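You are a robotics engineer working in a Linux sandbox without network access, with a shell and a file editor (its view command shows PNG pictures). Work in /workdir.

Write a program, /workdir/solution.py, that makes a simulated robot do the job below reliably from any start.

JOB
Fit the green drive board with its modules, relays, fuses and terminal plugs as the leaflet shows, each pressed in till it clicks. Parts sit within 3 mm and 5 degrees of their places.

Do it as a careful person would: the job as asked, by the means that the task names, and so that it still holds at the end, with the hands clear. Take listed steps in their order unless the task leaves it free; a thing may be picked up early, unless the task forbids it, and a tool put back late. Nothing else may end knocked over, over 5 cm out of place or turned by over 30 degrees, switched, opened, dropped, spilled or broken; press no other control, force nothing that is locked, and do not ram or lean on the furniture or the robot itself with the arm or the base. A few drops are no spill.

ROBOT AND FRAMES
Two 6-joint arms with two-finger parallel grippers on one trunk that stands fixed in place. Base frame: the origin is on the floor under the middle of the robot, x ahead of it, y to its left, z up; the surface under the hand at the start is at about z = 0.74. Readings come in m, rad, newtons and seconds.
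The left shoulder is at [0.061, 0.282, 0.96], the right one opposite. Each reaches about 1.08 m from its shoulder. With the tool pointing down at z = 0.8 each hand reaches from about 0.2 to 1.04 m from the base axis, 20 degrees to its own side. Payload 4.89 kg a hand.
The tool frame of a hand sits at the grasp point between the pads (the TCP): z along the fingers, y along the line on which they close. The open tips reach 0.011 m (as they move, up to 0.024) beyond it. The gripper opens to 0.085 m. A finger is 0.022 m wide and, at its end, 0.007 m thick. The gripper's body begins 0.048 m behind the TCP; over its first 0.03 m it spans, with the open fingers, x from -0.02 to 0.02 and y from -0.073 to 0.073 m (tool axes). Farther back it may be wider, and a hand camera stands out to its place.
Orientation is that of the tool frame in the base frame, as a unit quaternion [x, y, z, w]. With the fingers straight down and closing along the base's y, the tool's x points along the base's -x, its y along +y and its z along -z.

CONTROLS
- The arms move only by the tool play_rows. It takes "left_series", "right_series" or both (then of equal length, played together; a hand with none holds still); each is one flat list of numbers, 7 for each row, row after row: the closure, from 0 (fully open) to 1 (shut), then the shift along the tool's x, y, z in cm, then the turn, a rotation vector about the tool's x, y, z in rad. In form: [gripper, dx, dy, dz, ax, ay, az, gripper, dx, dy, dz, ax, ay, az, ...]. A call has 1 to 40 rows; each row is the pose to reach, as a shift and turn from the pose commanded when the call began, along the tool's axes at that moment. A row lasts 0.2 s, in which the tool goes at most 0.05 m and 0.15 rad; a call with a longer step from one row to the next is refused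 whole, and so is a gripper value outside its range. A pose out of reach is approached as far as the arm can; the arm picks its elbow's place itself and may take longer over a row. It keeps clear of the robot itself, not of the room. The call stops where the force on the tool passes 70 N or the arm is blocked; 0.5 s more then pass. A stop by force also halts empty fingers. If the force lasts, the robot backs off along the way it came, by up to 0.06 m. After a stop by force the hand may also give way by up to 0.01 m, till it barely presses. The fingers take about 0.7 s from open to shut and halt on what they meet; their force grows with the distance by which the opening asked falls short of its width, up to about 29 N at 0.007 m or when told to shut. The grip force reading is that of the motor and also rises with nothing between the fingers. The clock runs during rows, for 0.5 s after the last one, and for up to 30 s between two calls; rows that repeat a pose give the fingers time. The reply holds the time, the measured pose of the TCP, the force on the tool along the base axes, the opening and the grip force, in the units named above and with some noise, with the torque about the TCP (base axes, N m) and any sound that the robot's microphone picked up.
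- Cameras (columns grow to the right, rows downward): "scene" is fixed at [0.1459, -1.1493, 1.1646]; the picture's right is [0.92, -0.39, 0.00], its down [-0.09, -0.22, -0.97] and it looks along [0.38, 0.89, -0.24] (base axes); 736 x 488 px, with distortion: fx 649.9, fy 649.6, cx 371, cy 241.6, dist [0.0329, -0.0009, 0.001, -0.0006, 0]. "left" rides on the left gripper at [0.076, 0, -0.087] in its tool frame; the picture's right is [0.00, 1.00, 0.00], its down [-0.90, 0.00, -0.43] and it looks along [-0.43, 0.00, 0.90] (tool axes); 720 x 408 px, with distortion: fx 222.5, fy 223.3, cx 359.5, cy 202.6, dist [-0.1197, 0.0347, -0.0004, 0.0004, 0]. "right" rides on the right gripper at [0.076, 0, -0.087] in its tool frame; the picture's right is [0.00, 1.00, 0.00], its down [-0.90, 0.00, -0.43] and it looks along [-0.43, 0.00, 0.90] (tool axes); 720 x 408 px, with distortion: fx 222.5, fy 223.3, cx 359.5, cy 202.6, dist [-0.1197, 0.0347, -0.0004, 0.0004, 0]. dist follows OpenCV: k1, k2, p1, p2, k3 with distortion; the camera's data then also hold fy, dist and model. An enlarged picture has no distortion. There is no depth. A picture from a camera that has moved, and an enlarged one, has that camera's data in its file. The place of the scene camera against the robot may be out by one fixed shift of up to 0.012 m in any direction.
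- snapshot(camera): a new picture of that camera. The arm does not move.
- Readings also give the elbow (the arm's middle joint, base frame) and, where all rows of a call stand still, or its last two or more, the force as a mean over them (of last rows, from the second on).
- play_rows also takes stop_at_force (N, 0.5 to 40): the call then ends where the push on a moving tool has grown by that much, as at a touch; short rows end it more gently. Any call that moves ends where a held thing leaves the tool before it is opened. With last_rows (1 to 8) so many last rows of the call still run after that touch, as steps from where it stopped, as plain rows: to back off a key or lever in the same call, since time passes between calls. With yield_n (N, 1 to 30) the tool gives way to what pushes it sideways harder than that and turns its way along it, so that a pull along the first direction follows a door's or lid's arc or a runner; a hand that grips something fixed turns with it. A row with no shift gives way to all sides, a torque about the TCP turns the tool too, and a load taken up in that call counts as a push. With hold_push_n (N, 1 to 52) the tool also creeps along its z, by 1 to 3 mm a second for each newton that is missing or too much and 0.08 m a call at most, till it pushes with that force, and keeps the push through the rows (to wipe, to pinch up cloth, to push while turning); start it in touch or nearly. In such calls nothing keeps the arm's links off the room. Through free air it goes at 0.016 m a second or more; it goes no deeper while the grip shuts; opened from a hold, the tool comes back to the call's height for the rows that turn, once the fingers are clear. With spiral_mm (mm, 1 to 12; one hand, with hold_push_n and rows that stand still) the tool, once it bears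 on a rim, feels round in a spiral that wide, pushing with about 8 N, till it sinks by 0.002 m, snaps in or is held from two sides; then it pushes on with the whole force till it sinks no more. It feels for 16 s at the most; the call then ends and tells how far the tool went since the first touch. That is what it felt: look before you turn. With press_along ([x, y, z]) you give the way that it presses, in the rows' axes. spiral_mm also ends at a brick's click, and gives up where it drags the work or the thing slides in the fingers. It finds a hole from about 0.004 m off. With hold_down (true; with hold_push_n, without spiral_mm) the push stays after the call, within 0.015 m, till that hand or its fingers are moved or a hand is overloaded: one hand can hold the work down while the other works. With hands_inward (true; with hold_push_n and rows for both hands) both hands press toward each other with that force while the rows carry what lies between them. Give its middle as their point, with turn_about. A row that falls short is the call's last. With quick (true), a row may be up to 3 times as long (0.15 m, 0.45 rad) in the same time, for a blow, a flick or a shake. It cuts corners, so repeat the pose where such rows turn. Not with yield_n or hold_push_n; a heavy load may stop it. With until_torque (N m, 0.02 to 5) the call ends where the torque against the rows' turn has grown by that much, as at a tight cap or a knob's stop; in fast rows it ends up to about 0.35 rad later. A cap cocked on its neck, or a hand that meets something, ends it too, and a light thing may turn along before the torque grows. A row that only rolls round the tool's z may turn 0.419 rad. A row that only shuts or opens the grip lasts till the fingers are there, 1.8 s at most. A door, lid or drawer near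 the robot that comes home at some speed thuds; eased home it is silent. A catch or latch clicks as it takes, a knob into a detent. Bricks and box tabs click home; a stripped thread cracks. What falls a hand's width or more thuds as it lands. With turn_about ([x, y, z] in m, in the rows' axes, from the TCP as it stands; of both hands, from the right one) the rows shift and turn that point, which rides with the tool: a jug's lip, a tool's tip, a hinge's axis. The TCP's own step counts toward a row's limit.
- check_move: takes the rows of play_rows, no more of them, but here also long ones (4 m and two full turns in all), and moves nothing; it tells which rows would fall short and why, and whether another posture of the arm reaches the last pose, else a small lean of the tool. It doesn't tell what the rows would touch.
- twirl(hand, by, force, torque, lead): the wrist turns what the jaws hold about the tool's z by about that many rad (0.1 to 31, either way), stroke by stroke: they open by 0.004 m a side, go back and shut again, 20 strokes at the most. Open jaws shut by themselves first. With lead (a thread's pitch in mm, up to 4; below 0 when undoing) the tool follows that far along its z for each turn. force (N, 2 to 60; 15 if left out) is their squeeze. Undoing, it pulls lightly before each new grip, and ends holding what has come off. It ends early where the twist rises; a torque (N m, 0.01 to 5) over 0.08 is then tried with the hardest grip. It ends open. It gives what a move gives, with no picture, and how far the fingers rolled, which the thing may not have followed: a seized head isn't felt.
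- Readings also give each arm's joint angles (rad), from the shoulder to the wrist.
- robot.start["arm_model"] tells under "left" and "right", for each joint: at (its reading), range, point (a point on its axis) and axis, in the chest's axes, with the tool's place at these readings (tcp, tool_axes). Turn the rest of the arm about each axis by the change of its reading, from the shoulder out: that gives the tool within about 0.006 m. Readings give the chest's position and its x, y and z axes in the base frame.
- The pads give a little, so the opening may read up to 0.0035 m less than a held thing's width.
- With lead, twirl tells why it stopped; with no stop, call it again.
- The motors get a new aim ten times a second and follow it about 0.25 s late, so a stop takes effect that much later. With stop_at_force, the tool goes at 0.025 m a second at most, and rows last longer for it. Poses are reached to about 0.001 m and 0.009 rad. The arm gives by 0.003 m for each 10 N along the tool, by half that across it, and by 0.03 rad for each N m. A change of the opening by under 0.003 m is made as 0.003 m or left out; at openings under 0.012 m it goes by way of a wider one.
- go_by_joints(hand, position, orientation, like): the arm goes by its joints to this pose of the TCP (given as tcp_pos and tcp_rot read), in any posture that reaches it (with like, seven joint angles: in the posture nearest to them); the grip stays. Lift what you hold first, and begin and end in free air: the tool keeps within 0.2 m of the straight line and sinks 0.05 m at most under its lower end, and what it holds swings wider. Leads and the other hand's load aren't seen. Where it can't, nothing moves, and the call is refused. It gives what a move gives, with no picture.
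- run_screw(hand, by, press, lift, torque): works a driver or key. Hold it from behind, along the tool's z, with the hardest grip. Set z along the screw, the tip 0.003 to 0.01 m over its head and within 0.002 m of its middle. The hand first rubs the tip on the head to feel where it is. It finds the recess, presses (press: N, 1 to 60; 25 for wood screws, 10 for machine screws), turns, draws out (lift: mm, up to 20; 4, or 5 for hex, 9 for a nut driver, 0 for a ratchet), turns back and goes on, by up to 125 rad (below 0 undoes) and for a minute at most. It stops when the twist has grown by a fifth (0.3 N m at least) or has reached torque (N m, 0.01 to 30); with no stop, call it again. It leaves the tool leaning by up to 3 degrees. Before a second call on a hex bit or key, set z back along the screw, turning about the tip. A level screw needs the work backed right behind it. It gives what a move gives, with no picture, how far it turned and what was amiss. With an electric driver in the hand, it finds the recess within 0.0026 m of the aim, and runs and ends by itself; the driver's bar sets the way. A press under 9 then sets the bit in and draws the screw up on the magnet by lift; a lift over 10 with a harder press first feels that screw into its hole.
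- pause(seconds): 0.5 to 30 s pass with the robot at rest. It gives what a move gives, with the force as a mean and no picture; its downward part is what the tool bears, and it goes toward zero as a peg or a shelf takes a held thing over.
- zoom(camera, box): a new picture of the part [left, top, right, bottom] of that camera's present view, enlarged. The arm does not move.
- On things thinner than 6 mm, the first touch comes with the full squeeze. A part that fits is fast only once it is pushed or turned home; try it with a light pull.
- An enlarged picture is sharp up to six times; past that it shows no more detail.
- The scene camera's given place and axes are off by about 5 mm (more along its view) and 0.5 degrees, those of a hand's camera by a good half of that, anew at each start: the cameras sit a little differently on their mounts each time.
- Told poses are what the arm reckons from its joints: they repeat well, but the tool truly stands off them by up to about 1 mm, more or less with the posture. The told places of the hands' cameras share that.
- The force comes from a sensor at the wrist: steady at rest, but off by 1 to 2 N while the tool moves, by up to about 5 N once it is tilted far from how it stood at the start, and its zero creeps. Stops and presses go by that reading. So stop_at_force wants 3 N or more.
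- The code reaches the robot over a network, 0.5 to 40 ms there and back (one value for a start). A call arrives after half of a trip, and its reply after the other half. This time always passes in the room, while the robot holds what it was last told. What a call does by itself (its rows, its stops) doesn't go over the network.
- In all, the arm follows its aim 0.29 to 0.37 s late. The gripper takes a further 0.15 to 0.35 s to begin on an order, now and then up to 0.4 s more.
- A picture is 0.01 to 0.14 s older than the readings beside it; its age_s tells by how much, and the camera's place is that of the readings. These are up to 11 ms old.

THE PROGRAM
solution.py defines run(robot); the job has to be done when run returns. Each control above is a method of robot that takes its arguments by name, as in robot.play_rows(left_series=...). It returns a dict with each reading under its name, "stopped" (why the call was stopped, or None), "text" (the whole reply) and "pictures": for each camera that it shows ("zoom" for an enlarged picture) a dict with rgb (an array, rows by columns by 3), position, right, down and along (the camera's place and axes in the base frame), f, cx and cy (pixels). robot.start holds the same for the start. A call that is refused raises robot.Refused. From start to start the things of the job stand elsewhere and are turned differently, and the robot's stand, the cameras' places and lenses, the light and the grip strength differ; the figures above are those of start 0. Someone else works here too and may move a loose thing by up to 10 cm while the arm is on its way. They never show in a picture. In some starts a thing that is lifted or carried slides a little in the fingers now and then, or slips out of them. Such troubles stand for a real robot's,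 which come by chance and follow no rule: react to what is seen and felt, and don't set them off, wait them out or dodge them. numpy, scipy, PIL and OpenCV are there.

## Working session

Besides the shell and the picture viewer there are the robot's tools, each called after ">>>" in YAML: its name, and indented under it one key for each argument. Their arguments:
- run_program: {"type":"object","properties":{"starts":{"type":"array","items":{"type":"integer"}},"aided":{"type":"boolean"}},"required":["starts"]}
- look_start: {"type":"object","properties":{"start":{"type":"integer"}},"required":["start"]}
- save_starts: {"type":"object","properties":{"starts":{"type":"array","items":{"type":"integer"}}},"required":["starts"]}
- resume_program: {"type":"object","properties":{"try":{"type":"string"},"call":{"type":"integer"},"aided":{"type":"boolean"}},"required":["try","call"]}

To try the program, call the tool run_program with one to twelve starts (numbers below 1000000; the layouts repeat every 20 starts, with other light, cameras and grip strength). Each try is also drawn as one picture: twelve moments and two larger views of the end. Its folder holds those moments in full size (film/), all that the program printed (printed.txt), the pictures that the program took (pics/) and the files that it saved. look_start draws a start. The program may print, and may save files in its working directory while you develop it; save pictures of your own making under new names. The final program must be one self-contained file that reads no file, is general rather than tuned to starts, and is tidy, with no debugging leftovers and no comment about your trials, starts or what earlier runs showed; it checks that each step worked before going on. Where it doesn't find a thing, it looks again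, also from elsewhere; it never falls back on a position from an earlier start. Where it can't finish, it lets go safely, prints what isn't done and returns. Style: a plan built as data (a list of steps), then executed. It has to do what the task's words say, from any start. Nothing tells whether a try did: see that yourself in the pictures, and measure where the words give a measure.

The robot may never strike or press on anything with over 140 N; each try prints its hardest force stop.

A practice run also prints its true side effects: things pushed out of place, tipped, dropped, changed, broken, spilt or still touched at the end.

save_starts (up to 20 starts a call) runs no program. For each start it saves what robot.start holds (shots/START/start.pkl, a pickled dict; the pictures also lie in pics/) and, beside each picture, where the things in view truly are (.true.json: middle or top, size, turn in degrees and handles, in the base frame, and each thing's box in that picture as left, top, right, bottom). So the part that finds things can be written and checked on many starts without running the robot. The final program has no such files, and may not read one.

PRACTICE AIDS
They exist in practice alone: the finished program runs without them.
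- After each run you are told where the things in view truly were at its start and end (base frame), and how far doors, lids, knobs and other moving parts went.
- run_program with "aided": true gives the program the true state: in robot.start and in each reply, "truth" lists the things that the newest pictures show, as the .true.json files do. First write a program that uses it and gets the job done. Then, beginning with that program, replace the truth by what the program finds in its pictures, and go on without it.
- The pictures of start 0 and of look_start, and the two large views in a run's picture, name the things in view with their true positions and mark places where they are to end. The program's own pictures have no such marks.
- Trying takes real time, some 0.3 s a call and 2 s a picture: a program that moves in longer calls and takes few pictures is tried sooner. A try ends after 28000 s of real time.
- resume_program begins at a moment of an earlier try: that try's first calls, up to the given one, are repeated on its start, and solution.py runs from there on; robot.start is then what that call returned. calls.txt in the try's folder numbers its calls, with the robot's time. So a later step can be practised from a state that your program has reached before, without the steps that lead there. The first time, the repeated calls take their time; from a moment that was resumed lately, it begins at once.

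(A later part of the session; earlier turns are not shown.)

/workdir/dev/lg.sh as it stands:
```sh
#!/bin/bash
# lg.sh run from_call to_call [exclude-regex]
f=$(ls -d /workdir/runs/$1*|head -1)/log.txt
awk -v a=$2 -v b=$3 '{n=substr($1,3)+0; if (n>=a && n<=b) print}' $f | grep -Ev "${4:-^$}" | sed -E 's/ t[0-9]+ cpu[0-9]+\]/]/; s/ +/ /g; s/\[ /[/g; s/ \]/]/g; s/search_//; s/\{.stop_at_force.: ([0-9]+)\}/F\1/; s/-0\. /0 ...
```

```bash
cd /workdir/dev; ./lg.sh 019_start16 346 360 | cut -c1-420; echo; ./lg.sh 019_start19 467 545 | cut -c1-260; echo; ./lg.sh 019_start18 381 470 | cut -c1-240
```

```text
[c346 v99] inspect near [98, 99] pink fuse s2116 c0.82 e0.68 p=[404.9 -252.4 744.2] up=[0 1 0.02] yaw=-60
[c346 v99] inspect bench [98, 99] pink fuse s2119 c0.83 e0.68 p=[404.9 -252.4 744.2] up=[0 1 0.02] yaw=-60
[c346 v99] find pink fuse p=[404.9 -252.4 743.9] up=[0 1 0.02] yaw=-60
[c346 v99] first_move left -> fuse stand p=[30 0 4.5] up=[0 0 1] yaw=180 | w28.0 gap12.0 tip[0 5.4 12] z[0 -0.77 -0.64]
[c350 v99] rows left 9 {} [383.1 -200.6 851] [1.4, -2.1, -0.4] 0.0396 left hand out of reach, approached as far as the arm can: row 4 (row 4: the arm would meet the other arm; short by 0.033 m and 0.105 rad)
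[c350 v99] pick RAISED Trouble the left arm did not get there (it fell short)
[c357 v100] inspect near [100] pink fuse s1106 c0.97 e0.71 p=[404.9 -252.6 743.9] up=[0 1 0.02] yaw=-60
[c359 v101] inspect near [100, 101] pink fuse s2192 c0.83 e0.70 p=[404.8 -252.6 744.4] up=[0 1 0.02] yaw=-61
[c359 v101] inspect bench [100, 101] pink fuse s2181 c0.83 e0.70 p=[404.8 -252.6 744.4] up=[0 1 0.02] yaw=-61
[c359 v101] find pink fuse p=[404.8 -252.6 743.9] up=[0 1 0.02] yaw=-61
[c359 v101] first_move left -> fuse stand p=[30 0 4.5] up=[0 0 1] yaw=180 | w28.0 gap12.0 tip[0 5.4 12] z[0 -0.77 -0.64]

[c467 v121] inspect near [120, 121] orange plug s1757 c0.65 e0.62 p=[560.1 113.6 740.5] up=[0 0 1] yaw=20
[c467 v121] inspect bench [120, 121] orange plug s1750 c0.64 e0.62 p=[560.1 113.6 740.5] up=[0 0 1] yaw=20
[c467 v121] find orange plug p=[560.1 113.6 740] up=[0 0 1] yaw=20
[c467 v121] first_move left -> board p=[83 50 18.5] up=[0 0 1] yaw=0 | w15.0 gap12.0 tip[0 0 9.3] z[0 0 -1]
[c470 v122] glance graded [122] s1120 c0.80 e0.93 p=[560.2 113.7 740] up=[0 0 1] yaw=20
[c472 v122] rows left 16 F5 [560.4 113.9 773.8] [-1.2, 0.1, -0.1] 0.0264 
[c476 v123] hold 123 s770 c0.53 e0.81 p=[618.4 -159.8 806.2] up=[0 0.01 1] yaw=-87
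[c476 v123] measure_hold moved [1.06 -0.18 0.78] rot [-0.2 0 0]
[c477 v124] track near [124] board s13413 c0.65 e0.83 p=[563.6 -79 740.2] up=[0 0 1] yaw=-88
[c479 v124] rows left 8 F5 [617.9 -160.5 805.9] [-1.1, -0.3, -0.2] 0.0148 
[c480 v124] rows left 23 F28 [617.6 -159.9 801.2] [-3.9, 0.6, 0.9] 0.0148 STOP 
[c480 v124] press orange plug (12 V IN) None ========= goal [617.394 -160.771 793.5]
[c483 v125] hold 125 s692 c0.52 e0.74 p=[617.4 -160.4 807.7] up=[0 0 1] yaw=-87
[c483 v125] measure_hold moved [0.15 0.36 0.08] rot [0.1 -0.1 0]
[c484 v126] track near [126] board s13901 c0.67 e0.82 p=[563.7 -78.7 740.2] up=[0 0 1] yaw=-88
[c486 v126] rows left 9 F5 [617.5 -160 806.3] [-1.1, -0.4, -0.1] 0.0148 
[c487 v126] rows left 23 F28 [617.5 -160 800.1] [-2.1, 0.7, 0.5] 0.0148 STOP 
[c487 v126] press orange plug (12 V IN) None ========= goal [617.133 -160.708 793.583]
[c490 v127] hold 127 s635 c0.58 e0.65 p=[617.5 -159.3 807.7] up=[0 0 1] yaw=-87
[c490 v127] measure_hold moved [0.05 -0.11 0.01] rot [0 0 -0]
[c491 v128] track near [128] board s14029 c0.67 e0.84 p=[563.8 -78.9 740.2] up=[0 0 1] yaw=-88
[c493 v128] rows left 9 F5 [617.4 -159.7 806.2] [-1.5, -0.1, -0.7] 0.0148 
[c494 v128] rows left 23 F28 [617.4 -158.5 793.3] [-1.5, 2.1, 1.1] 0.0148 STOP 
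[c495 v128] rows left 19 F40 [617.4 -161.2 782.1] [-9.1, 3.9, 31.6] 0.0148 
[c499 v129] glance graded [129] s359 c0.48 e0.41 p=[617.3 -159.7 758.8] up=[0 0 1] yaw=-88
[c499 v129] glance near [129] orange plug s302 c0.63 e0.28 p=[618.1 -157.2 758.8] up=[0 0 1] yaw=-89
[c499 v129] press orange plug (12 V IN) False ========= goal [617.202 -159.522 793.607]
[c504 v130] inspect near [130] orange plug s553 c0.72 e0.54 p=[617.9 -154.3 758.8] up=[0 0 1] yaw=-84
[c506 v131] inspect near [130, 131] orange plug s943 c0.53 e0.41 p=[618.1 -154.4 759.7] up=[0 0 1] yaw=-85
[c506 v131] inspect bench [130, 131] orange plug s354 c0.70 e0.36 p=[631.6 -159.5 752.4] up=[1 0 -0] yaw=-179
[c506 v131] inspect anyhow [130, 131] orange plug s1391 c0.72 e0.51 p=[614.6 -166.7 766.5] up=[-0.49 0.1 0.86] yaw=90
[c506 v131] find orange plug p=[614.6 -166.7 764.3] up=[-0.49 0.1 0.86] yaw=90
[c506 v131] first_move right -> board p=[83 50 18.5] up=[0 0 1] yaw=180 | w15.0 gap12.0 tip[2.4 0 16.3] z[0.26 0 -0.97]
[c510 v132] glance graded [132] s619 c0.73 e0.49 p=[614.9 -166.6 764.3] up=[-0.49 0.1 0.86] yaw=92
[c510 v132] glance near [132] orange plug s623 c0.78 e0.47 p=[616 -165.6 764.3] up=[-0.49 0.1 0.87] yaw=97
[c512 v132] rows right 10 F5 [619.2 -149.8 799.5] [-0.3, 0.4, 0.5] 0.0268 
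[c516 v133] hold 133 s500 c0.69 e0.45 p=[617 -159.1 808.4] up=[0 -0.01 1] yaw=93
[c516 v133] measure_hold moved [-0.02 0.06 0.03] rot [0.4 0 -0.2]
[c517 v134] track near [134] board s21144 c0.76 e0.85 p=[562.4 -80.4 740.2] up=[0 0 1] yaw=-88
[c519 v134] rows right 9 F5 [614.8 -165.7 811.3] [-0.3, 0.2, -0.8] 0.0152 
[c520 v134] rows right 24 F28 [615.4 -166.1 800.8] [-1.6, -1.8, 1.4] 0.0148 STOP 
[c521 v134] rows right 22 F40 [614.9 -164.5 784.8] [-9.7, -1.9, 33.6] 0.0148 
[c525 v135] glance graded [135] s528 c0.66 e0.49 p=[614.5 -161.4 758.8] up=[0 0 1] yaw=91
[c525 v135] glance near [135] orange plug s442 c0.66 e0.41 p=[614.5 -159.5 758.8] up=[0 0 1] yaw=91
[c525 v135] press orange plug (12 V IN) False ========= goal [614.979 -165.584 798.83]
[c528 v136] inspect near [136] orange plug s601 c0.72 e0.62 p=[614.8 -165.6 758.8] up=[0 0 1] yaw=91
[c530 v137] inspect near [136, 137] orange plug s930 c0.67 e0.36 p=[615.5 -165.8 760.3] up=[0 0 1] yaw=87
[c530 v137] inspect bench [136, 137] orange plug s283 c0.26 e0.40 p=[618.4 -156.8 766.3] up=[0 0 -1] yaw=82
[c530 v137] inspect anyhow [136, 137] orange plug s1818 c0.70 e0.66 p=[614.6 -156.9 765.3] up=[-0.38 0.01 0.93] yaw=-88
[c530 v137] find orange plug p=[614.6 -156.9 762.7] up=[-0.38 0.01 0.93] yaw=-88
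[c530 v137] first_move right -> board p=[83 50 18.5] up=[0 0 1] yaw=0 | w15.0 gap12.0 tip[1.9 0 12.3] z[0.26 0 -0.97]
[c533 v138] glance graded [138] s846 c0.84 e0.88 p=[614.7 -155.4 762.7] up=[-0.38 0.01 0.93] yaw=-88
[c535 v138] rows right 10 F5 [614.6 -164.4 796.4] [-0.1, -0.3, 0.3] 0.0272 
[c539 v139] hold 139 s756 c0.78 e0.76 p=[615 -162.1 808.4] up=[0.01 0 1] yaw=-89
[c539 v139] measure_hold moved [-0.11 -0.32 -0.12] rot [-0.2 0.3 -0]
[c540 v140] track near [140] board s12698 c0.73 e0.89 p=[562.5 -80.7 740.2] up=[0 0 1] yaw=-88
[c542 v140] rows right 9 F5 [614.7 -157.7 806.5] [0.6, -0.2, 0.5] 0.0148 
[c543 v140] rows right 23 F28 [614.6 -157 791.8] [-4.0, 0.9, 1.7] 0.0148 STOP heard: snap
[c545 v140] press orange plug (12 V IN) True ========= goal [614.283 -158.063 794.383]

[c381 v100] inspect near [99, 100] pink fuse s1064 c0.89 e0.56 p=[710.2 -295.4 745.9] up=[0 0 1] yaw=-91
[c381 v100] inspect bench [99, 100] pink fuse s688 c0.84 e0.18 p=[709.5 -271.7 754.6] up=[1 0 0.03] yaw=97
[c381 v100] inspect anyhow [99, 100] pink fuse s1078 c0.92 e0.56 p=[710.6 -293.5 745.3] up=[0.07 -0.01 1] yaw=89
[c381 v100] find pink fuse p=[710.2 -295.4 744.5] up=[0 0 1] yaw=-91
[c381 v100] first_move right -> board p=[85 -46 18.5] up=[0 0 1] yaw=180 | w8.8 gap12.0 tip[0 0 12.5] z[0 0 -1]
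[c385 v101] glance graded [101] s548 c0.89 e0.81 p=[710.7 -295.6 744.5] up=[0 0 1] yaw=-91
[c387 v101] rows right 14 F5 [711 -295.1 780.4] [-0.8, -0.4, 0.4] 0.0204 
[c390 v101] rows right 21 {} [516 -153.7 843.9] [-0.6, -0.9, -0.5] 0.0 STOP stopped in row 11 (right hand): the held thing left the tool; the commanded pose is now the measured one
[c390 v101] bring RAISED Trouble the part slipped out of the fingers
[c396 v102] track near [102] board s35515 c0.69 e0.82 p=[434.8 -73.9 740.1] up=[0 0 1] yaw=-178
[c398 v103] track near [103] board s35794 c0.73 e0.84 p=[434.7 -73.8 740.1] up=[0 0 1] yaw=-178
[c398 v103] find_on_board anyhow [102, 103] pink fuse s1102 c0.80 e0.42 p=[558.7 -171.6 736.3] up=[0.05 -0.03 1] yaw=121
[c402 v105] find_on_board near [104, 105, 102, 103] pink fuse s1911 c0.74 e0.43 p=[562.1 -172.6 733.1] up=[0.02 -0.03 1] yaw=119
[c402 v105] find pink fuse p=[562.1 -172.6 733.1] up=[0.02 -0.03 1] yaw=119
[c402 v105] first_move left -> board p=[85 -46 18.5] up=[0 0 1] yaw=180 | w8.8 gap12.0 tip[0 0 12.5] z[0 0 -1]
[c406 v106] glance graded [106] s444 c0.90 e0.61 p=[561.9 -173.1 733.1] up=[0.02 -0.03 1] yaw=119
[c408 v106] rows left 17 F5 [561.5 -175 769.6] [-0.4, 0.5, 0.7] 0.0204 
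[c413 v107] hold 107 s220 c0.42 e0.59 p=[348.4 -30.9 808.8] up=[0 0 1] yaw=2
[c413 v107] measure_hold moved [-0.04 0.02 0.01] rot [0 0 -0]
[c414 v108] track near [108] board s15498 c0.75 e0.88 p=[434.5 -73.7 740.2] up=[0 0 1] yaw=-178
[c416 v108] rows left 9 F5 [347.4 -30.6 808.7] [-0.6, 0.6, 0.8] 0.0081 
[c417 v108] rows left 24 F28 [347.9 -31.4 797.2] [-0.1, 0.0, 0.8] 0.0081 STOP 
[c418 v108] rows left 21 F40 [348.2 -30.5 796.3] [-1.0, -0.4, 0.8] 0.0081 STOP 
[c421 v109] glance graded [109] s397 c0.89 e0.51 p=[348.6 -30.4 758.7] up=[0 0 1] yaw=2
[c421 v109] glance near [109] pink fuse s304 c0.76 e0.32 p=[344.7 -31.3 758.7] up=[0 0 1] yaw=-11
[c421 v109] press pink fuse (4 A) False ========= goal [347.764 -30.468 795.467]
[c424 v110] inspect near [110] pink fuse s338 c0.98 e0.45 p=[348.4 -30.6 758.7] up=[0 0 1] yaw=4
[c426 v111] inspect near [110, 111] pink fuse s853 c0.61 e0.33 p=[349.6 -31.5 759.9] up=[0 0 1] yaw=6
[c426 v111] inspect bench [110, 111] pink fuse s415 c0.40 e0.37 p=[348.8 -25.6 771] up=[0 0 -1] yaw=-179
[c426 v111] inspect anyhow [110, 111] pink fuse s1105 c0.53 e0.44 p=[349 -30.4 799.9] up=[0.02 0.09 -1] yaw=-179
[c426 v111] find pink fuse p=[349 -30.4 799.9] up=[0.02 0.09 -1] yaw=-179
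[c426 v111] first_move left -> bench p=[380 100.3 743.9] up=[0 1 0.02] yaw=0 | w28.0 gap12.0 tip[0 5.7 22.1] z[0 -0.71 0.71]
[c430 v112] glance graded [112] s574 c0.88 e0.57 p=[349.1 -30.6 799.9] up=[0.02 0.09 -1] yaw=-179
[c430 v112] glance near [112] pink fuse s576 c0.88 e0.57 p=[349.1 -30.6 799.9] up=[0.02 0.09 -1] yaw=-179
[c432 v112] rows left 11 F5 [348.3 -7.9 796.7] [-1.5, -1.6, 0.5] 0.04 
[c437 v113] hold 113 s493 c0.54 e0.61 p=[380 99.8 811.9] up=[0 1 0.02] yaw=0
[c437 v113] measure_hold moved [0.12 0.1 0.1] rot [0.1 -0.1 -0]
[c440 v114] rows left 14 F5 [380.7 95.5 772.4] [-1.6, -1.3, 0.9] 0.0279 
[c441 v114] rows left 10 F3 [380 95.5 769.2] [-1.5, -1.6, 1.8] 0.0279 STOP 
[c443 v114] set_down True bench goal [379.863 95.895 766.662]
[c446 v115] inspect near [115] pink fuse s1129 c0.98 e0.73 p=[380 100 743.9] up=[0 1 0.02] yaw=-1
[c448 v116] inspect near [115, 116] pink fuse s2384 c0.93 e0.72 p=[380.1 100 744.2] up=[0 1 0.02] yaw=-1
[c448 v116] inspect bench [115, 116] pink fuse s2399 c0.95 e0.72 p=[380.1 100 744.2] up=[0 -1 0.02] yaw=179
[c448 v116] find pink fuse p=[380.1 100 743.9] up=[0 1 0.02] yaw=-1
[c448 v116] first_move left -> fuse stand p=[30 0 4.5] up=[0 0 1] yaw=0 | w28.0 gap12.0 tip[0 6.1 10.2] z[0 -0.64 -0.77]
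[c451 v117] glance graded [117] s1248 c0.94 e0.95 p=[379.9 100.1 743.9] up=[0 1 0.02] yaw=-1
[c453 v117] rows left 18 F5 [379.3 72.1 772.7] [-0.6, 2.0, 0.2] 0.0404 STOP 
[c453 v117] pick RAISED Trouble the fingers met something on the way down
[c458 v118] inspect near [118] pink fuse s1123 c0.97 e0.73 p=[380.2 99.7 743.9] up=[0 1 0.02] yaw=-1
[c460 v119] inspect near [118, 119] pink fuse s2386 c0.93 e0.72 p=[380.2 99.8 744.1] up=[0 1 0.02] yaw=-1
[c460 v119] inspect bench [118, 119] pink fuse s2391 c0.95 e0.72 p=[380.2 99.8 744.1] up=[0 -1 0.02] yaw=179
[c460 v119] find pink fuse p=[380.2 99.8 743.9] up=[0 1 0.02] yaw=-1
[c460 v119] first_move left -> fuse stand p=[30 0 4.5] up=[0 0 1] yaw=0 | w28.0 gap12.0 tip[0 5.4 12] z[0 -0.77 -0.64]
[c463 v120] glance graded [120] s1248 c0.93 e0.96 p=[380 100.2 743.9] up=[0 1 0.02] yaw=-1
[c465 v120] rows left 18 F5 [379.5 73 767.6] [0.3, 2.0, 0.4] 0.04 
[c470 v121] hold 121 s736 c0.63 e0.71 p=[710.8 -234.7 808.5] up=[0 0 1] yaw=90
[c470 v121] measure_hold moved [0 0.04 0.02] rot [-0.1 0 0]
```

```bash
cd /workdir; cat src/p4_vision.py; ls dev
```

```text
# ---------------------------------------------------------------- colours

# Each colour as it looks where the bench reads BENCH: its tones, and how much white sheen it can take.
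BENCH = np.array([84.0, 110.0, 108.0])
COLOURS = {
    "bench": ([(84, 110, 108)], 0),
    "tape": ([(187, 150, 55)], 15),
    "red": ([(126, 28, 28), (176, 51, 49)], 110),
    "blue": ([(25, 55, 125), (58, 97, 165)], 110),
    "purple": ([(61, 38, 79), (66, 30, 98), (127, 84, 158)], 110),
    "pcb": ([(46, 95, 58), (34, 92, 50)], 110),
    "green": ([(58, 130, 64)], 45),
    "yellow": ([(194, 155, 29), (178, 166, 45)], 45),
    "orange": ([(189, 94, 31), (178, 108, 40)], 45),
    "pink": ([(188, 110, 126), (175, 130, 146)], 30),
    "brass": ([(117, 84, 28), (170, 125, 40)], 15),
    "grey": ([(102, 101, 97), (130, 130, 126)], 0),
    "metal": ([(110, 104, 94), (190, 183, 168)], 0),
    "white": ([(167, 162, 147), (208, 202, 185)], 0),
    "dark": ([(61, 59, 54)], 0),
    "black": ([(20, 20, 19), (36, 34, 32)], 0),
    "beige": ([(186, 175, 148), (150, 140, 118)], 0),
}
TONE_START, TONE_STEP, TONE_COUNT = np.array([-1.3, -1.8, 2.5]), np.array([0.03, 0.03, 0.12]), (104, 108, 28)


def tone(rgb):
    """Red against green, blue against both, and brightness, all as logarithms."""
    return np.log(rgb + 12) @ np.array([[1, -1, 0], [-0.5, -0.5, 1], [1 / 3, 1 / 3, 1 / 3]], "f4").T


@lru_cache(maxsize=None)
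def tone_table(colour):
    """How well each tone matches the colour, in any light."""
    bases, sheen = COLOURS[colour]
    axes = [(start + step * np.arange(count)).astype("f4") for start, step, count in zip(TONE_START, TONE_STEP, TONE_COUNT)]
    table = np.zeros(TONE_COUNT, "f4")
    for base, shade, white in product(bases, (0.5, 0.65, 0.8, 1, 1.25), np.linspace(0, sqrt(sheen), 1 + sheen // 12) ** 2):
        centre = tone(np.minimum(np.multiply(base, shade) + white, 255))
        spread = 0.07 + 0.08 * norm(centre[:2])
        a, b, light = (np.exp(-0.5 * ((axis - c) / s) ** 2) for axis, c, s in zip(axes, centre, (spread, spread, 0.2)))
        table = np.maximum(table, (a[:, None, None] * b[:, None] * light).astype("f4"))
    return np.minimum(1.5 * table, 1).astype("f2").ravel()


def tone_numbers(rgb):
    cells = np.clip(np.round((tone(rgb) - TONE_START) / TONE_STEP), 0, np.subtract(TONE_COUNT, 1)).astype(int)
    return np.ravel_multi_index(np.moveaxis(cells, -1, 0), TONE_COUNT)


def matches(numbers, colour):
    return tone_table(colour)[numbers].astype("f4")


def white_balance(images):
    """The gains that make the bench, which fills most of these pictures, read BENCH."""
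    pixels = np.vstack([cv2.blur(image, (5, 5))[::5, ::5].reshape(-1, 3) for image in images]).astype("f4")
    usual = np.median(pixels, axis=0)
    for tolerance in (0.2, 0.1, 0.06):
        usual = np.median(pixels[norm((tone(pixels) - tone(usual))[:, :2]) < tolerance], axis=0)
    return (BENCH / usual).astype("f4")


# ---------------------------------------------------------------- pictures

class Camera:
    """What is learnt about a hand camera: how it sits off its told pose, and its colour gains."""

    def __init__(self):
        self.offset, self.gains = np.eye(4), np.ones(3, "f4")


def camera_frame(picture):
    axes = Rotation.from_matrix(np.c_[picture["right"], picture["down"], picture["along"]]).as_matrix()
    return pose(axes, picture["position"])


class View:
    """An enlarged picture of a hand camera. before may hold the same view from an earlier time."""

    def __init__(self, picture, camera, tool, width):
        self.rgb, self.focal, self.centre = picture["rgb"], picture["f"], np.array([picture["cx"], picture["cy"]])
        self.told, self.camera, self.before = camera_frame(picture), camera, None
        self.tool, self.fingers = tool, fingers(round(width / MM))
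        self.size = np.array(self.rgb.shape[1::-1])

    @property
    def frame(self):
        return self.told @ self.camera.offset

    @property
    def eye(self):
        return self.frame[:3, 3]

    @cached_property
    def gains(self):
        """The camera's gains, corrected for this picture's exposure if it shows enough of the bench."""
        pixels = cv2.blur(self.rgb, (5, 5))[::6, ::6].reshape(-1, 3) * self.camera.gains
        bench = pixels[norm((tone(pixels) - tone(BENCH))[:, :2]) < 0.09]
        exposure = np.median(bench.sum(1)) / BENCH.sum() if len(bench) > 0.1 * len(pixels) else 1
        return self.camera.gains / np.float32(np.clip(exposure, 0.7, 1.8))

    def project(self, points):
        local = apply(inverse(self.frame), points)
        return self.focal * local[..., :2] / np.maximum(local[..., 2:], 1e-3) + self.centre

    def sample(self, points, pitch):
        """The balanced colours at an array of points spaced by pitch, and which of them are in plain sight."""
        pixels = self.project(points).astype("f4")
        blur = 0.4 * pitch * self.focal / norm(points.reshape(-1, 3).mean(0) - self.eye)
        rgb = cv2.remap(cv2.GaussianBlur(self.rgb, (0, 0), max(blur, 0.8)), pixels, None, cv2.INTER_LINEAR,
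                        borderMode=cv2.BORDER_REPLICATE)
        seen = cv2.remap(1 - self.silhouette(self.fingers, self.tool, 4), pixels, None, cv2.INTER_NEAREST)
        return rgb * self.gains, seen > 0

    def silhouette(self, shape, frame, margin):
        """A mask of the pixels that the shape covers, grown by margin pixels."""
        mask = np.zeros(self.rgb.shape[:2], "u1")
        for solid in shape.solids:
            corners = np.clip(self.project(apply(frame, np.vstack([solid.lower, solid.upper]))), -2e4, 2e4)
            cv2.fillConvexPoly(mask, cv2.convexHull(np.round(corners).astype("i4")), 1)
        return cv2.dilate(mask, disc(margin))

    def shows(self, points, screens=()):
        """Which points lie in the picture, and not behind the fingers or the (shape, frame) screens."""
        pixels = self.project(points)
        shown = ((pixels > 4) & (pixels < self.size - 5)).all(1)
        for shape, frame, margin in [(self.fingers, self.tool, 0.8 * MM)] + [(*screen, 0) for screen in screens]:
            eye = apply(inverse(frame), self.eye)
            shown &= shape.cast(eye, apply(inverse(frame), points) - eye, margin).min(1) > 0.998
        return shown


def disc(radius):
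    return cv2.getStructuringElement(cv2.MORPH_ELLIPSE, (2 * int(radius) + 1,) * 2)


def evidence(view, points, pitch, colours):
    """For each colour, how much more the view shows it than the background at an array of points; with the samples."""
    rgb, seen = view.sample(points, pitch)
    numbers = tone_numbers(rgb)
    background = matches(numbers, "bench")
    if view.before is not None:
        earlier = np.sqrt(view.before.sample(points, pitch)[0] + 8)
        change = np.min([norm(np.sqrt(rgb + 8) - np.roll(earlier, by, (0, 1))) for by in product((-1, 0, 1), repeat=2)], axis=0)
        background = np.maximum(background, np.exp(-(change / 0.9) ** 2))
    return [(matches(numbers, colour) * (1 - background) - background) * seen for colour in colours], rgb, seen


# ---------------------------------------------------------------- finding a shape's pose

Fit = namedtuple("Fit", "frame score colour edges")  # colour, edges: how well each agrees in the worst view
EDGE_WAYS = 8
EDGE_WORTH = 4 * MM  # an edge counts like a strip of the right colour this wide
EDGE_DOUBT = 2 * MM  # of each edge point; generous, as neighbours err alike

# How far a fit may shift along, and turn about, each axis; for things in the hand, the tool's axes.
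ON_BENCH = (0.01, 0.01, 0.1 * MM, 0.001, 0.001, 0.2)
NEAR_BENCH = (0.01, 0.01, 2 * MM, 0.001, 0.001, 0.2)  # for two views, which tell the height and differ on it
AS_KNOWN = (2 * MM, 2 * MM, 0.1 * MM, 0.003, 0.003, 0.05)
UNCALIBRATED = (0.01, 0.01, 0.01, 0.02, 0.02, 0.1)
FREE = (0.01, 0.01, 0.01, 0.3, 0.3, 0.3)
APART = (0.5 * MM, 0.5 * MM, 0.5 * MM, 0.001, 0.001, 0.001)
IN_HAND = (0.5 * MM, MM, 0.45 * MM, 0.03, 0.02, 0.015)
SLID = (0.4 * MM, MM, 1.2 * MM, 0.03, 0.02, 0.015)


class Patch:
    """The part of a view around a point, resampled as layers: one for each colour and each edge direction."""

    def __init__(self, view, shape, middle, reach):
        self.view, self.shape, self.eye = view, shape, view.eye
        self.axes = aligning(Z, unit(middle - self.eye))
        self.focal = norm(middle - self.eye) / shape.grain
        self.half = int(1.15 * (shape.radius + reach) / shape.grain) + 3
        fine = (np.arange(4 * self.half + 2) - 2 * self.half - 0.5) * shape.grain / 2
        points = middle + fine[None, :, None] * self.axes[:, 0] + fine[:, None, None] * self.axes[:, 1]
        layers, rgb, seen = evidence(view, points, shape.grain / 2, shape.colours)
        across, down = (cv2.Sobel(np.sqrt(rgb + 8), -1, *order) / 4 for order in ((1, 0), (0, 1)))
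        plus, cross = np.sum(across ** 2 - down ** 2, -1), 2 * np.sum(across * down, -1)
        seen = cv2.erode(seen.astype("u1"), disc(2))
        for way in np.arange(EDGE_WAYS) * 2 * pi / EDGE_WAYS:
            strength = np.sqrt(np.maximum(-plus * cos(way) - cross * sin(way), 0))
            layers.append((cv2.dilate(np.clip(strength / 1.5 - 0.1, 0, 1), disc(1)) - 0.3) * seen)
        self.layers = np.stack([cv2.resize(layer.astype("f4"), None, fx=0.5, fy=0.5, interpolation=cv2.INTER_AREA)
                                for layer in layers])

    def cells(self, points):
        local = (points - self.eye) @ self.axes
        return self.focal * local[..., :2] / local[..., 2:] + self.half

    def scores(self, frame, reach):
        """How well the shape fits when it is shifted across the patch by up to reach cells."""
        surface, colours, edge, ways = self.shape.look(apply(inverse(frame), self.eye))
        ways = ways @ frame[:3, :3].T @ self.axes
        ways = np.round(np.arctan2(ways[:, 1], ways[:, 0]) / pi * EDGE_WAYS).astype(int) % EDGE_WAYS
        windows = sliding_window_view(self.layers, (2 * reach + 1,) * 2, axis=(1, 2))
        total, grain = 0, self.shape.grain
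        for points, layer, worth in ((surface, colours, (1.6 * grain) ** 2),
                                     (edge, len(self.shape.colours) + ways, EDGE_WORTH * grain)):
            u, v = np.clip(np.round(self.cells(apply(frame, points))).astype(int) - reach, 0, windows.shape[1] - 1).T
            total = total + worth * windows[layer, v, u].sum(0)
        return total

    def grade(self, frame, screens):
        """The score of a pose, its mean colour evidence, and the share of its edges that are there."""
        surface, colours = self.shape.surface(apply(inverse(frame), self.eye), self.shape.grain)
        surface = apply(frame, surface)
        u, v = np.clip(np.round(self.cells(surface)).astype(int), 0, 2 * self.half).T
        colour = self.layers[colours, v, u][self.view.shows(surface, screens)]
        _, _, miss, strength, crisp = find_edges(self.view, self.shape, frame, self.shape.grain, screens)
        support = strength * np.exp(-(miss / (0.4 * self.shape.grain)) ** 2)
        score = self.shape.grain * (self.shape.grain * colour.sum() + EDGE_WORTH * crisp @ (support - 0.3))
        return score, colour.sum() / max(len(colour), len(surface) / 4), crisp @ support / (crisp.sum() + 5)


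def find_edges(view, shape, frame, reach, screens=()):
    """Looks for the shape's edges within reach of where the pose puts them.

    Gives the edge points, the normals of the planes through them and the eye, how far along
    these the edges were found, how strong they are, and how crisp they should be.
    """
    points, ways, crisp = shape.outline(apply(inverse(frame), view.eye))
    points, ways = apply(frame, points), ways @ frame[:3, :3].T
    normals = np.cross(ways, unit(points - view.eye))
    keep = view.shows(points, screens) & (norm(normals) > 0.3)
    points, ways, normals, crisp = points[keep], ways[keep], unit(normals[keep]), crisp[keep]
    if not keep.any():
        return points, normals, crisp, crisp, crisp
    pitch = max(norm(points.mean(0) - view.eye) / view.focal, reach / 12)
    offsets = steps(max(reach, 1.5 * pitch) + 2 * pitch, pitch)
    lines = points[:, None] + offsets[:, None] * normals[:, None]
    soft = softened(view)
    profile = np.mean([cv2.remap(soft, view.project(lines + aside * pitch * ways[:, None]).astype("f4"), None,
                                 cv2.INTER_LINEAR, borderMode=cv2.BORDER_REPLICATE) for aside in (-1.5, 0, 1.5)], axis=0)
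    slope, offsets = norm(profile[:, 2:] - profile[:, :-2]), offsets[2:-2]
    left, middle, right = slope[:, :-2], slope[:, 1:-1], slope[:, 2:]
    peak = (middle > left) & (middle >= right)
    best = np.arange(len(points)), np.argmax(
        peak * np.minimum(middle, 2 + 0.2 * middle) * np.exp(-0.5 * (offsets / (0.6 * reach)) ** 2), axis=1)
    left, middle, right = left[best], middle[best], right[best]
    miss = offsets[best[1]] + pitch * np.clip(0.5 * (left - right) / np.minimum(left - 2 * middle + right, -1e-6), -0.5, 0.5)
    return points, normals, miss, np.clip((middle - 0.25) / 0.8, 0, 1) * peak[best], crisp


@lru_cache(maxsize=4)
def softened(view):
    return cv2.GaussianBlur(np.sqrt(view.rgb * view.gains + 8), (0, 0), 0.8)


def refine(views, shape, frame, freedom, reaches, screens=(), axes=np.eye(3)):
    """Draws the pose onto the edges in the views. freedom is given along the axes, reaches in mm."""
    stiffness, moved = 1 / np.square(freedom), np.zeros(6)
    for reach in np.multiply(reaches, MM):
        middle = apply(frame, shape.middle)
        normal_matrix, pull = np.diag(stiffness), -stiffness * moved
        for view in views:
            points, normals, miss, strength, crisp = find_edges(view, shape, frame, reach, screens)
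            slopes = np.c_[normals @ axes, np.cross(points - middle, normals) @ axes]
            trust = 1 / (1 + (miss / (0.35 * reach)) ** 2) ** 2
            weights = strength * crisp * trust * len(trust) / (trust.sum() + 1) / EDGE_DOUBT ** 2
            normal_matrix += slopes.T @ (slopes * weights[:, None])
            pull += slopes.T @ (weights * miss)
        change = np.linalg.solve(normal_matrix, pull)
        moved += change
        frame = shape.centred(turn(axes @ change[3:]) @ frame[:3, :3], middle + axes @ change[:3])
    return frame


def graded(patches, frame, screens=()):
    """The Fit of a pose. Where there are several views, each may see the shape a little apart."""
    frames = [refine([patch.view], patch.shape, frame, APART, (1.5, 1), screens) for patch in patches if len(patches) > 1]
    scores, colours, edges = zip(*(patch.grade(own, screens) for patch, own in zip(patches, frames or [frame])))
    return Fit(frame, sum(scores), min(colours), min(edges))


def best(fits):
    return max(fits, key=lambda fit: fit.score)


def search(views, shape, frames, shifts, freedom, screens=(), keep=6):
    """Tries every frame at every shift, refines the best that differ, and gives the best Fit of those."""
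    middle = np.mean([apply(frame, shape.middle) for frame in frames], axis=0)
    patches = [Patch(view, shape, middle, norm(shifts).max() + 0.005) for view in views]
    moves = [np.round(patch.cells(middle + shifts) - patch.half).astype(int) for patch in patches]
    reach, tried = abs(np.array(moves)).max(), []
    for frame in frames:
        total = sum(patch.scores(frame, reach)[move[:, 1] + reach, move[:, 0] + reach] for patch, move in zip(patches, moves))
        tried.append((total.max(), shifted(frame, shifts[total.argmax()])))
    chosen = []
    for _, frame in sorted(tried, key=lambda entry: -entry[0]):
        twins = [frame, frame @ pose(turn(pi * Z))] if shape.symmetric else [frame]
        if len(chosen) < keep and all(angle_between(twin, other) > 0.25 for twin in twins for other in chosen):
            chosen.append(frame)
    reaches = np.array([2, 2, 1.5, 1, 1, 0.6]) * shape.grain / MM
    fits = [graded(patches, refine(views, shape, frame, freedom, reaches, screens), screens) for frame in chosen]
    return graded(patches, refine(views, shape, best(fits).frame, freedom, (1, 0.8, 0.6), screens), screens)


def search_near(views, shape, frame, reach, freedom, screens=()):
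    """The best Fit close to an expected pose."""
    middle, pitch = apply(frame, shape.middle), 2 * shape.grain / shape.radius
    frames = [shape.centred(turn(yaw * Z) @ frame[:3, :3], middle) for yaw in steps(2 * pitch, pitch)]
    return search(views, shape, frames, level_shifts(reach, shape.grain), freedom, screens, keep=1)


def level_shifts(reach, pitch):
    shifts = grid(steps(reach, pitch), steps(reach, pitch), [0])
    return shifts[norm(shifts) <= reach]


def search_bench(views, shape, place, reach, screens=()):
    """The best Fit among the poses in which the shape rests on the bench near the place."""
    count = int(min(72, 1.8 * shape.radius / shape.grain))
    frames = [pose(turn(2 * pi * k / count * Z), (place[0], place[1], TABLE)) @ rest
              for rest in shape.rests for k in range(count)]
    return search(views, shape, frames, level_shifts(reach, shape.grain), NEAR_BENCH if views[1:] else ON_BENCH, screens)


def search_anyhow(views, shape, place, reach, screens=()):
    """The best Fit in any attitude, near the place in space; this takes two views."""
    frames = [shape.centred(turn(k * pi / 10 * Z) @ aligning(up, Z), place) for up in directions(130) for k in range(20)]
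    shifts = grid(*[steps(reach, shape.grain)] * 3)
    return search(views, shape, frames, shifts[norm(shifts) <= reach], FREE, screens, keep=16)


def search_hold(view, shape, frame, downs):
    """The best Fit of a held part. It may have turned a little, or slid along one of the downward directions."""
    middle, (x, y, _) = apply(frame, shape.middle), view.tool[:3, :3].T
    patches = [Patch(view, shape, middle, 0.015)]

    def trial(guess, doubt, nudge=0.0, freedom=IN_HAND, axes=view.tool[:3, :3]):
        """How credible the guess is, and its Fit."""
        found = refine([view], shape, shifted(guess, nudge), freedom, (2, 1.5, 1.2, 1, 0.8, 0.6, 0.5), axes=axes)
        strayed = (apply(found, shape.middle) - apply(guess, shape.middle)) @ axes / freedom[:3]
        fit = graded(patches, found)
        return fit.edges - doubt - 0.006 * strayed @ strayed, fit

    across = unit(np.cross(middle - view.eye, y))
    trials = [trial(frame, 0, nudge * MM * across) for nudge in (0, -1.2, 1.2)]
    if max(credit for credit, _ in trials) < 0.72:
        for vector in (-0.08 * x, 0.08 * x, -0.2 * y, -0.1 * y, 0.1 * y, 0.2 * y):
            trials.append(trial(shape.centred(turn(vector) @ frame[:3, :3], middle), 0.18 + 0.5 * norm(vector)))
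        for down, drop, aside in product(downs, range(4, 13, 2), (-2, 0, 2)):
            way = unit(down - down @ y * y)
            doubt = 0.05 + 0.008 * drop + 0.01 * abs(aside) + 0.1 * (abs(way @ across) < 0.45)
            trials.append(trial(shifted(frame, (drop * way + aside * y) * MM), doubt, 0, SLID, np.c_[np.cross(y, way), y, way]))
    return max(trials, key=lambda entry: entry[0])[1]


def spots(view, shape, height, wanted=None):
    """(strength, place) wherever the view shows the shape's colours gathered with bench around, the strongest first.

    wanted may tell how much each cell of the map counts.
    """
    pitch, size = 2 * MM, int(shape.radius / MM)
    points = ground(view, pitch) + height * Z
    layers, _, seen = evidence(view, points, pitch, shape.colours)
    taken = (np.max(layers, axis=0) > -0.3) & seen
    layers = dict(zip(shape.colours, np.clip(layers, 0, 1) * (1 if wanted is None else wanted[cells(points)])))
    own, every = (cv2.GaussianBlur(layer.astype("f4"), (0, 0), size / 6)
                  for layer in (layers[shape.solids[0].colour], np.max(list(layers.values()), axis=0)))
    near, wide = (cv2.blur(taken.astype("f4"), (side, side)) * side ** 2 for side in (size, 2 * size))
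    amount = (own + np.minimum(every, 3 * own)) * (1 - 0.9 * (wide - near) / (3 * size ** 2)) ** 2
    peaks = (own > 0.02) & (amount == cv2.dilate(amount, np.ones((3 * size // 4,) * 2)))
    return sorted(zip(amount[peaks], points[peaks]), key=lambda spot: -spot[0])


def sightings(views, shape, count, wanted=None):
    """Fits of the shape at the strongest spots of its colours in the views, the best first."""
    height = min(apply(rest, shape.middle)[2] for rest in shape.rests)
    found = [(strength / sqrt(1 + 4 * norm(place[:2] - view.eye[:2])), place, view)
             for view in views for strength, place in spots(view, shape, height, wanted)]
    places, fits = [], []
    for _, place, view in sorted(found, key=lambda spot: -spot[0]):
        if len(fits) < count and all(norm(place - other) > shape.radius for other in places):
            places.append(place)
            fits.append(search_bench([view], shape, place, 0.012 + 0.35 * shape.radius))
    return sorted(fits, key=lambda fit: -fit.score)


def ground(view, pitch):
    """An array of points on the bench that covers what the view shows of it steeply enough."""
    rays = np.c_[(grid((0, 1), (0, 1)) * view.size - view.centre) / view.focal, np.ones(4)] @ view.frame[:3, :3].T
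    ends = view.eye[:2] + (view.eye[2] - TABLE) * np.clip(rays[:, :2] / np.maximum(-rays[:, 2:], 0.1), -1.4, 1.4)
    xs, ys = (np.arange(round(low / pitch), round(high / pitch)) * pitch for low, high in zip(ends.min(0), ends.max(0)))
    return grid(xs, ys, [TABLE]).reshape(len(xs), len(ys), 3)


def calibrate(views, board, frames):
    """Sets the camera's offset so that all views agree on one level board on the bench, and gives its pose.

    frames holds the board's pose as fitted in each view.
    """
    camera, marks = views[0].camera, []
    for view, frame in zip(views, frames):
        points, normals, miss, strength, crisp = find_edges(view, board, frame, 0.7 * MM)
        seen = apply(inverse(view.frame), points + miss[:, None] * normals)
        planes = normals @ view.frame[:3, :3]
        weights = np.sqrt(strength * crisp / (1 + (miss / (0.3 * MM)) ** 2)) / MM
        marks.append((view.told, apply(inverse(frame), points), planes, np.sum(seen * planes, 1), weights))

    def unpack(x):
        return pose(turn(x[3:6]), x[:3]), pose(turn(x[8] * Z), (x[6], x[7], TABLE))

    def misses(x):
        offset, common = unpack(x)
        return np.concatenate([x[:6] / np.repeat([3 * MM, 0.005], 3)] + [
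            weights * (np.sum(apply(inverse(told @ offset) @ common, points) * planes, 1) - depth)
            for told, points, planes, depth, weights in marks])

    start = np.r_[np.zeros(6), frames[0][:2, 3], atan2(frames[0][1, 0], frames[0][0, 0])]
    camera.offset, common = unpack(least_squares(misses, start, x_scale=MM).x)
    return common


__pycache__
base.py
board.pkl
build.py
bundle.py
cal_board.py
colours.pkl
colplot.py
colstat.py
colstat2.py
debug.py
deltas.pkl
deltas_old.pkl
ed.py
ex.py
face.py
fing.py
fit_board.py
fit_parts.py
kin.py
lg.sh
lib.py
lv.sh
mk_surveys.py
models.py
mont.py
perview.py
pv2.py
rect.py
rough.py
show.py
sift_cal.py
sm.py
surveys.pkl
t_bias.py
t_c.py
t_c2.py
t_c3.py
t_cal2.py
t_clut.py
t_deck.py
t_deck2.py
t_fuse.py
t_fuse2.py
t_gl.py
t_gl2.py
t_grasp.py
t_h2.py
t_hints.py
t_hold.py
t_hold0.py
t_hold2.py
t_map.py
t_p13.py
t_p16.py
t_pairs.py
t_parts.py
t_plan.py
t_sil.py
t_sock.py
t_spots.py
t_stand.py
t_survey.py
t_tall.py
t_told.py
t_two.py
t_two2.py
t_z.py
vis.py
x_err.py
x_small.py
x_touch.py
```

```bash
cd /workdir/dev; cat lib.py; echo ------; cat t_hold2.py; echo -----; cat t_h2.py; echo ----; cat t_p13.py; ls ../runs | tr '\n' ' '; df -h /workdir | tail -1
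```

```text
import sys,glob,pickle,time,os
src=''.join(open(f).read() for f in sorted(glob.glob('/workdir/src/p[0-9]*.py')))
open('/tmp/prog.py','w').write(src) if not os.path.exists('/tmp/prog.py') or open('/tmp/prog.py').read()!=src else None
sys.path.insert(0,'/tmp')
from prog import *
import prog
cv2.setNumThreads(1)
np.set_printoptions(precision=4,suppress=True,linewidth=170)
def load(f): return pickle.load(open(f,'rb'))
d=np.radians
REST={'relay':turn(-pi/2*Y),'yellow fuse':turn(d(88)*X),'pink fuse':turn(d(88)*X),'green plug':turn(d(90)*X),'orange plug':turn(d(90)*X),'radio':turn(d(107)*Y)@turn(pi*Z)}
HGT={'bridge':27,'controller':19,'converter':21,'radio':37,'relay':34,'yellow fuse':30.6,'pink fuse':30.6,'green plug':25,'orange plug':25,'stand':14,'board':28}
BOARD=board_with([])
SH=dict(PARTS,stand=STAND,board=BOARD)
def kind_of(name):
    for k in ('bridge','controller','converter','radio','relay','stand'):
        if k in name: return k
    if name=='drive board': return 'board'
    if name.endswith('fuse'): return name
    if name.endswith('terminal plug'): return name.split()[0]+' plug'
def true_pose(t):
    k=kind_of(t['name']); R=turn(d(t['yaw'])*Z)@(REST.get(k,np.eye(3)) if t['tilt']>30 else np.eye(3))
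    p=np.array(t['centre'])-R@[0,0,HGT[k]*5e-4]; p[2]+=0.74-(SH[k].corners@R.T+p)[:,2].min()
    return k,pose(R,p)
def err(sh,A,B):
    a=min(angle_between(A,B),angle_between(A@pose(turn(pi*Z)),B) if sh.symmetric else 9)
    return (apply(A,sh.middle)-apply(B,sh.middle))*1e3,np.degrees(a)
def draw(view,shape,T,im=None,col=(0,255,255),screens=()):
    im=view.rgb[:,:,::-1].copy() if im is None else im
    P=apply(T,shape.outline(apply(inverse(T),view.eye))[0]); P=P[view.shows(P,screens)]
    for u in view.project(P): cv2.circle(im,tuple(np.round(u*16).astype(int)),12,col,-1,cv2.LINE_AA,4)
    return im
def old_view(pic,cam): return View(pic,cam,pose(pic['tcp'][1],pic['tcp'][0]),pic['width'])
def old_cams(dn):
    DL=load('/workdir/dev/deltas.pkl'); out={}
    for side in ('left','right'):
        c=Camera(); x=DL[dn,side]; c.offset=pose(turn(x[3:]),x[:3]); c.gains=white_balance([load(f)['rgb'] for f in sorted(glob.glob(f'{dn}/survey_{side}_*.pkl'))]); out[side]=c
    return out
def sheet(ims,cols,path,s=1):
    ims=[cv2.resize(i,None,fx=s,fy=s,interpolation=cv2.INTER_AREA) for i in ims]
    h=max(i.shape[0] for i in ims); w=max(i.shape[1] for i in ims)
    W=np.zeros((h*((len(ims)+cols-1)//cols),w*cols,3),np.uint8)
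    for k,im in enumerate(ims): W[k//cols*h:k//cols*h+im.shape[0],k%cols*w:k%cols*w+im.shape[1]]=im
    cv2.imwrite(path,W)
def label(im,t): cv2.putText(im,t,(4,20),0,0.65,(0,255,255),2); return im
def run_view(run,n):
    d=load(f'{run}/v{n:03d}.pkl'); v=View.__new__(View); c=Camera(); c.offset,c.gains=d['offset'],d['gains']
    v.rgb=cv2.imdecode(d['jpg'],1); v.focal,v.centre,v.told,v.camera,v.before,v.tool=d['focal'],d['centre'],d['told'],c,None,d['tool']
    v.fingers=fingers(round(d['width']/MM)); v.size=np.array(v.rgb.shape[1::-1]); v.n=n; v.d=d
    return v
def run_fits(run):
    out=[]; f=open(f'{run}/fits.pkl','rb')
    while True:
        try: out.append(pickle.load(f))
        except EOFError: return out
------
from lib import *
rows=[]
for run in sorted(glob.glob('/workdir/runs/'+sys.argv[1])):
    F=run_fits(run); pick=None; first=False
    for i,(ns,k,T,w) in enumerate(F):
        if w=='glance': pick=run_view(run,ns[0]).tool; first=True
        if w=='nominal' and first:
            first=False; v=run_view(run,ns[0]); sh=PARTS[k]; old=F[i+1][2]
            earlier=v.tool[:3,:3]@-pick[2,:3]; downs=[-Z] if earlier@-Z>0.95 else [-Z,earlier-Z,earlier]
            f=search_hold(v,sh,T,downs); ts=[t for t in v.d['truth'] if kind_of(t['name'])==k]
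            if not ts: continue
            t=min(ts,key=lambda t:norm(t['centre']-T[:3,3])); e=lambda A:(apply(A,Z*HGT[k]*5e-4)-t['centre'])*1e3
            a=np.degrees(angle_between(f.frame,T)); rows.append((norm(e(old)),norm(e(f.frame))))
            if norm(e(f.frame)-e(old))>0.7 or a>2 or norm(e(f.frame))>2.2: print(run[-1],ns,k,'nom',e(T).round(1),'old',e(old).round(1),'%.0f'%np.degrees(angle_between(old,T)),'new',e(f.frame).round(1),'%.0f e%.2f'%(a,f.edges),'true tilt',t['tilt'])
print(len(rows),np.mean(rows,0))
-----
from lib import *
ims=[]
for spec in sys.argv[1:]:
    r,n=spec.split(':'); run=glob.glob(f'/workdir/runs/{r}')[0]; n=int(n); v=run_view(run,n); F=run_fits(run)
    k,N=[(k,T) for ns,k,T,w in F if ns==[n] and w=='nominal'][0]; M=[T for ns,k,T,w in F if ns==[n] and w=='measure_hold'][0]; sh=PARTS[k]
    ax=v.tool[:3,:3]; S=refine([v],sh,N,IN_HAND,(2,1.5,1.2,1,0.8,0.6,0.5),axes=ax); P=[Patch(v,sh,apply(N,sh.middle),0.015)]
    c=v.project(apply(N,sh.middle)).astype(int); crop=lambda im:cv2.resize(im[max(c[1]-100,0):c[1]+100,max(c[0]-130,0):c[0]+130],None,fx=1.7,fy=1.7,interpolation=cv2.INTER_CUBIC)
    ims+=[crop(v.rgb[:,:,::-1].copy()),label(crop(draw(v,sh,S)),'still %.2f'%graded(P,S).edges),label(crop(draw(v,sh,M)),'chosen %.2f'%graded(P,M).edges)]
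sheet(ims,3,'/workdir/pics/show.png')
----
from t_plan import *
run='/workdir/runs/019_start13'; m,board,stand,T=setup(run,70,'relay',6); sh=PARTS['relay']; arm=FakeArm('right')
print(T.round(3))
tools,widths,firm=grasps(sh); merit=firm+ease(sh,T,tools,widths,MOST_LEAN); ok=np.flatnonzero(np.isfinite(merit))
ok=[i for i in ok if joints(arm.sign,T@tools[i]) is not None]
H=m.heights([board.thing,stand.thing],MARGINS[2])
i0,j0=cells(np.array([0.99,-0.26,0])); print('tall along y at x=1.0..1.1'); 
for x in (0.96,0.97,0.98,1.0,1.05,1.1):
    row=m.tall[cells(np.array([[x,y,0] for y in np.arange(-0.26,-0.225,0.002)]))]; print(x,(row*1e3).round())
for name,HH in (('H',H),('tall',m.tall),('tall-3',cv2.erode(m.tall,np.ones((7,7)))),('tall-6',cv2.erode(m.tall,np.ones((13,13))))):
    res=[]
    for i in ok:
        tool=T@tools[i]; pts=np.vstack([apply(tool,gripper_points(round((widths[i]+GAPS[-1])/MM))),wrist_points(-1,tool,joints(-1,tool))])
        h=HH[cells(pts)]; gap=np.where(h>0,pts[:,2]-TABLE-h,1); k=gap.argmin()
        res.append((gap[k],i,apply(inverse(tool),pts[k])*1e3,pts[k]*1e3,tool[:3,2],tool[:3,0],joints(-1,arm.aloft(tool,widths[i])) is not None))
    res.sort(key=lambda r:-r[0]); print(name,sum(r[0]>0 for r in res))
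    for r in res[:400:100]: print('  %.1f'%(r[0]*1e3),r[2].round(),r[3].round(),'z',r[4].round(2),'x',r[5].round(2),r[6],'merit %.1f'%merit[r[1]])
002_start0 003_start0 004_start0 005_start8 006_start1 006_start10 006_start13 006_start14 006_start16 006_start18 006_start2 006_start3 006_start4 006_start5 006_start6 006_start9 007_start8 008_start8 009_start8 010_start8 011_start8 012_start3 013_start0 013_start1 013_start2 013_start3 014_start0 014_start2 014_start3 015_start3 016_start0 016_start1 016_start2 016_start3 017_start10 017_start11 017_start4 017_start5 017_start6 017_start7 017_start8 017_start9 018_start4 019_start12 019_start13 019_start14 019_start15 019_start16 019_start17 019_start18 019_start19 019_start5 /dev/vda        252G  6.3G   75G   8% /
```

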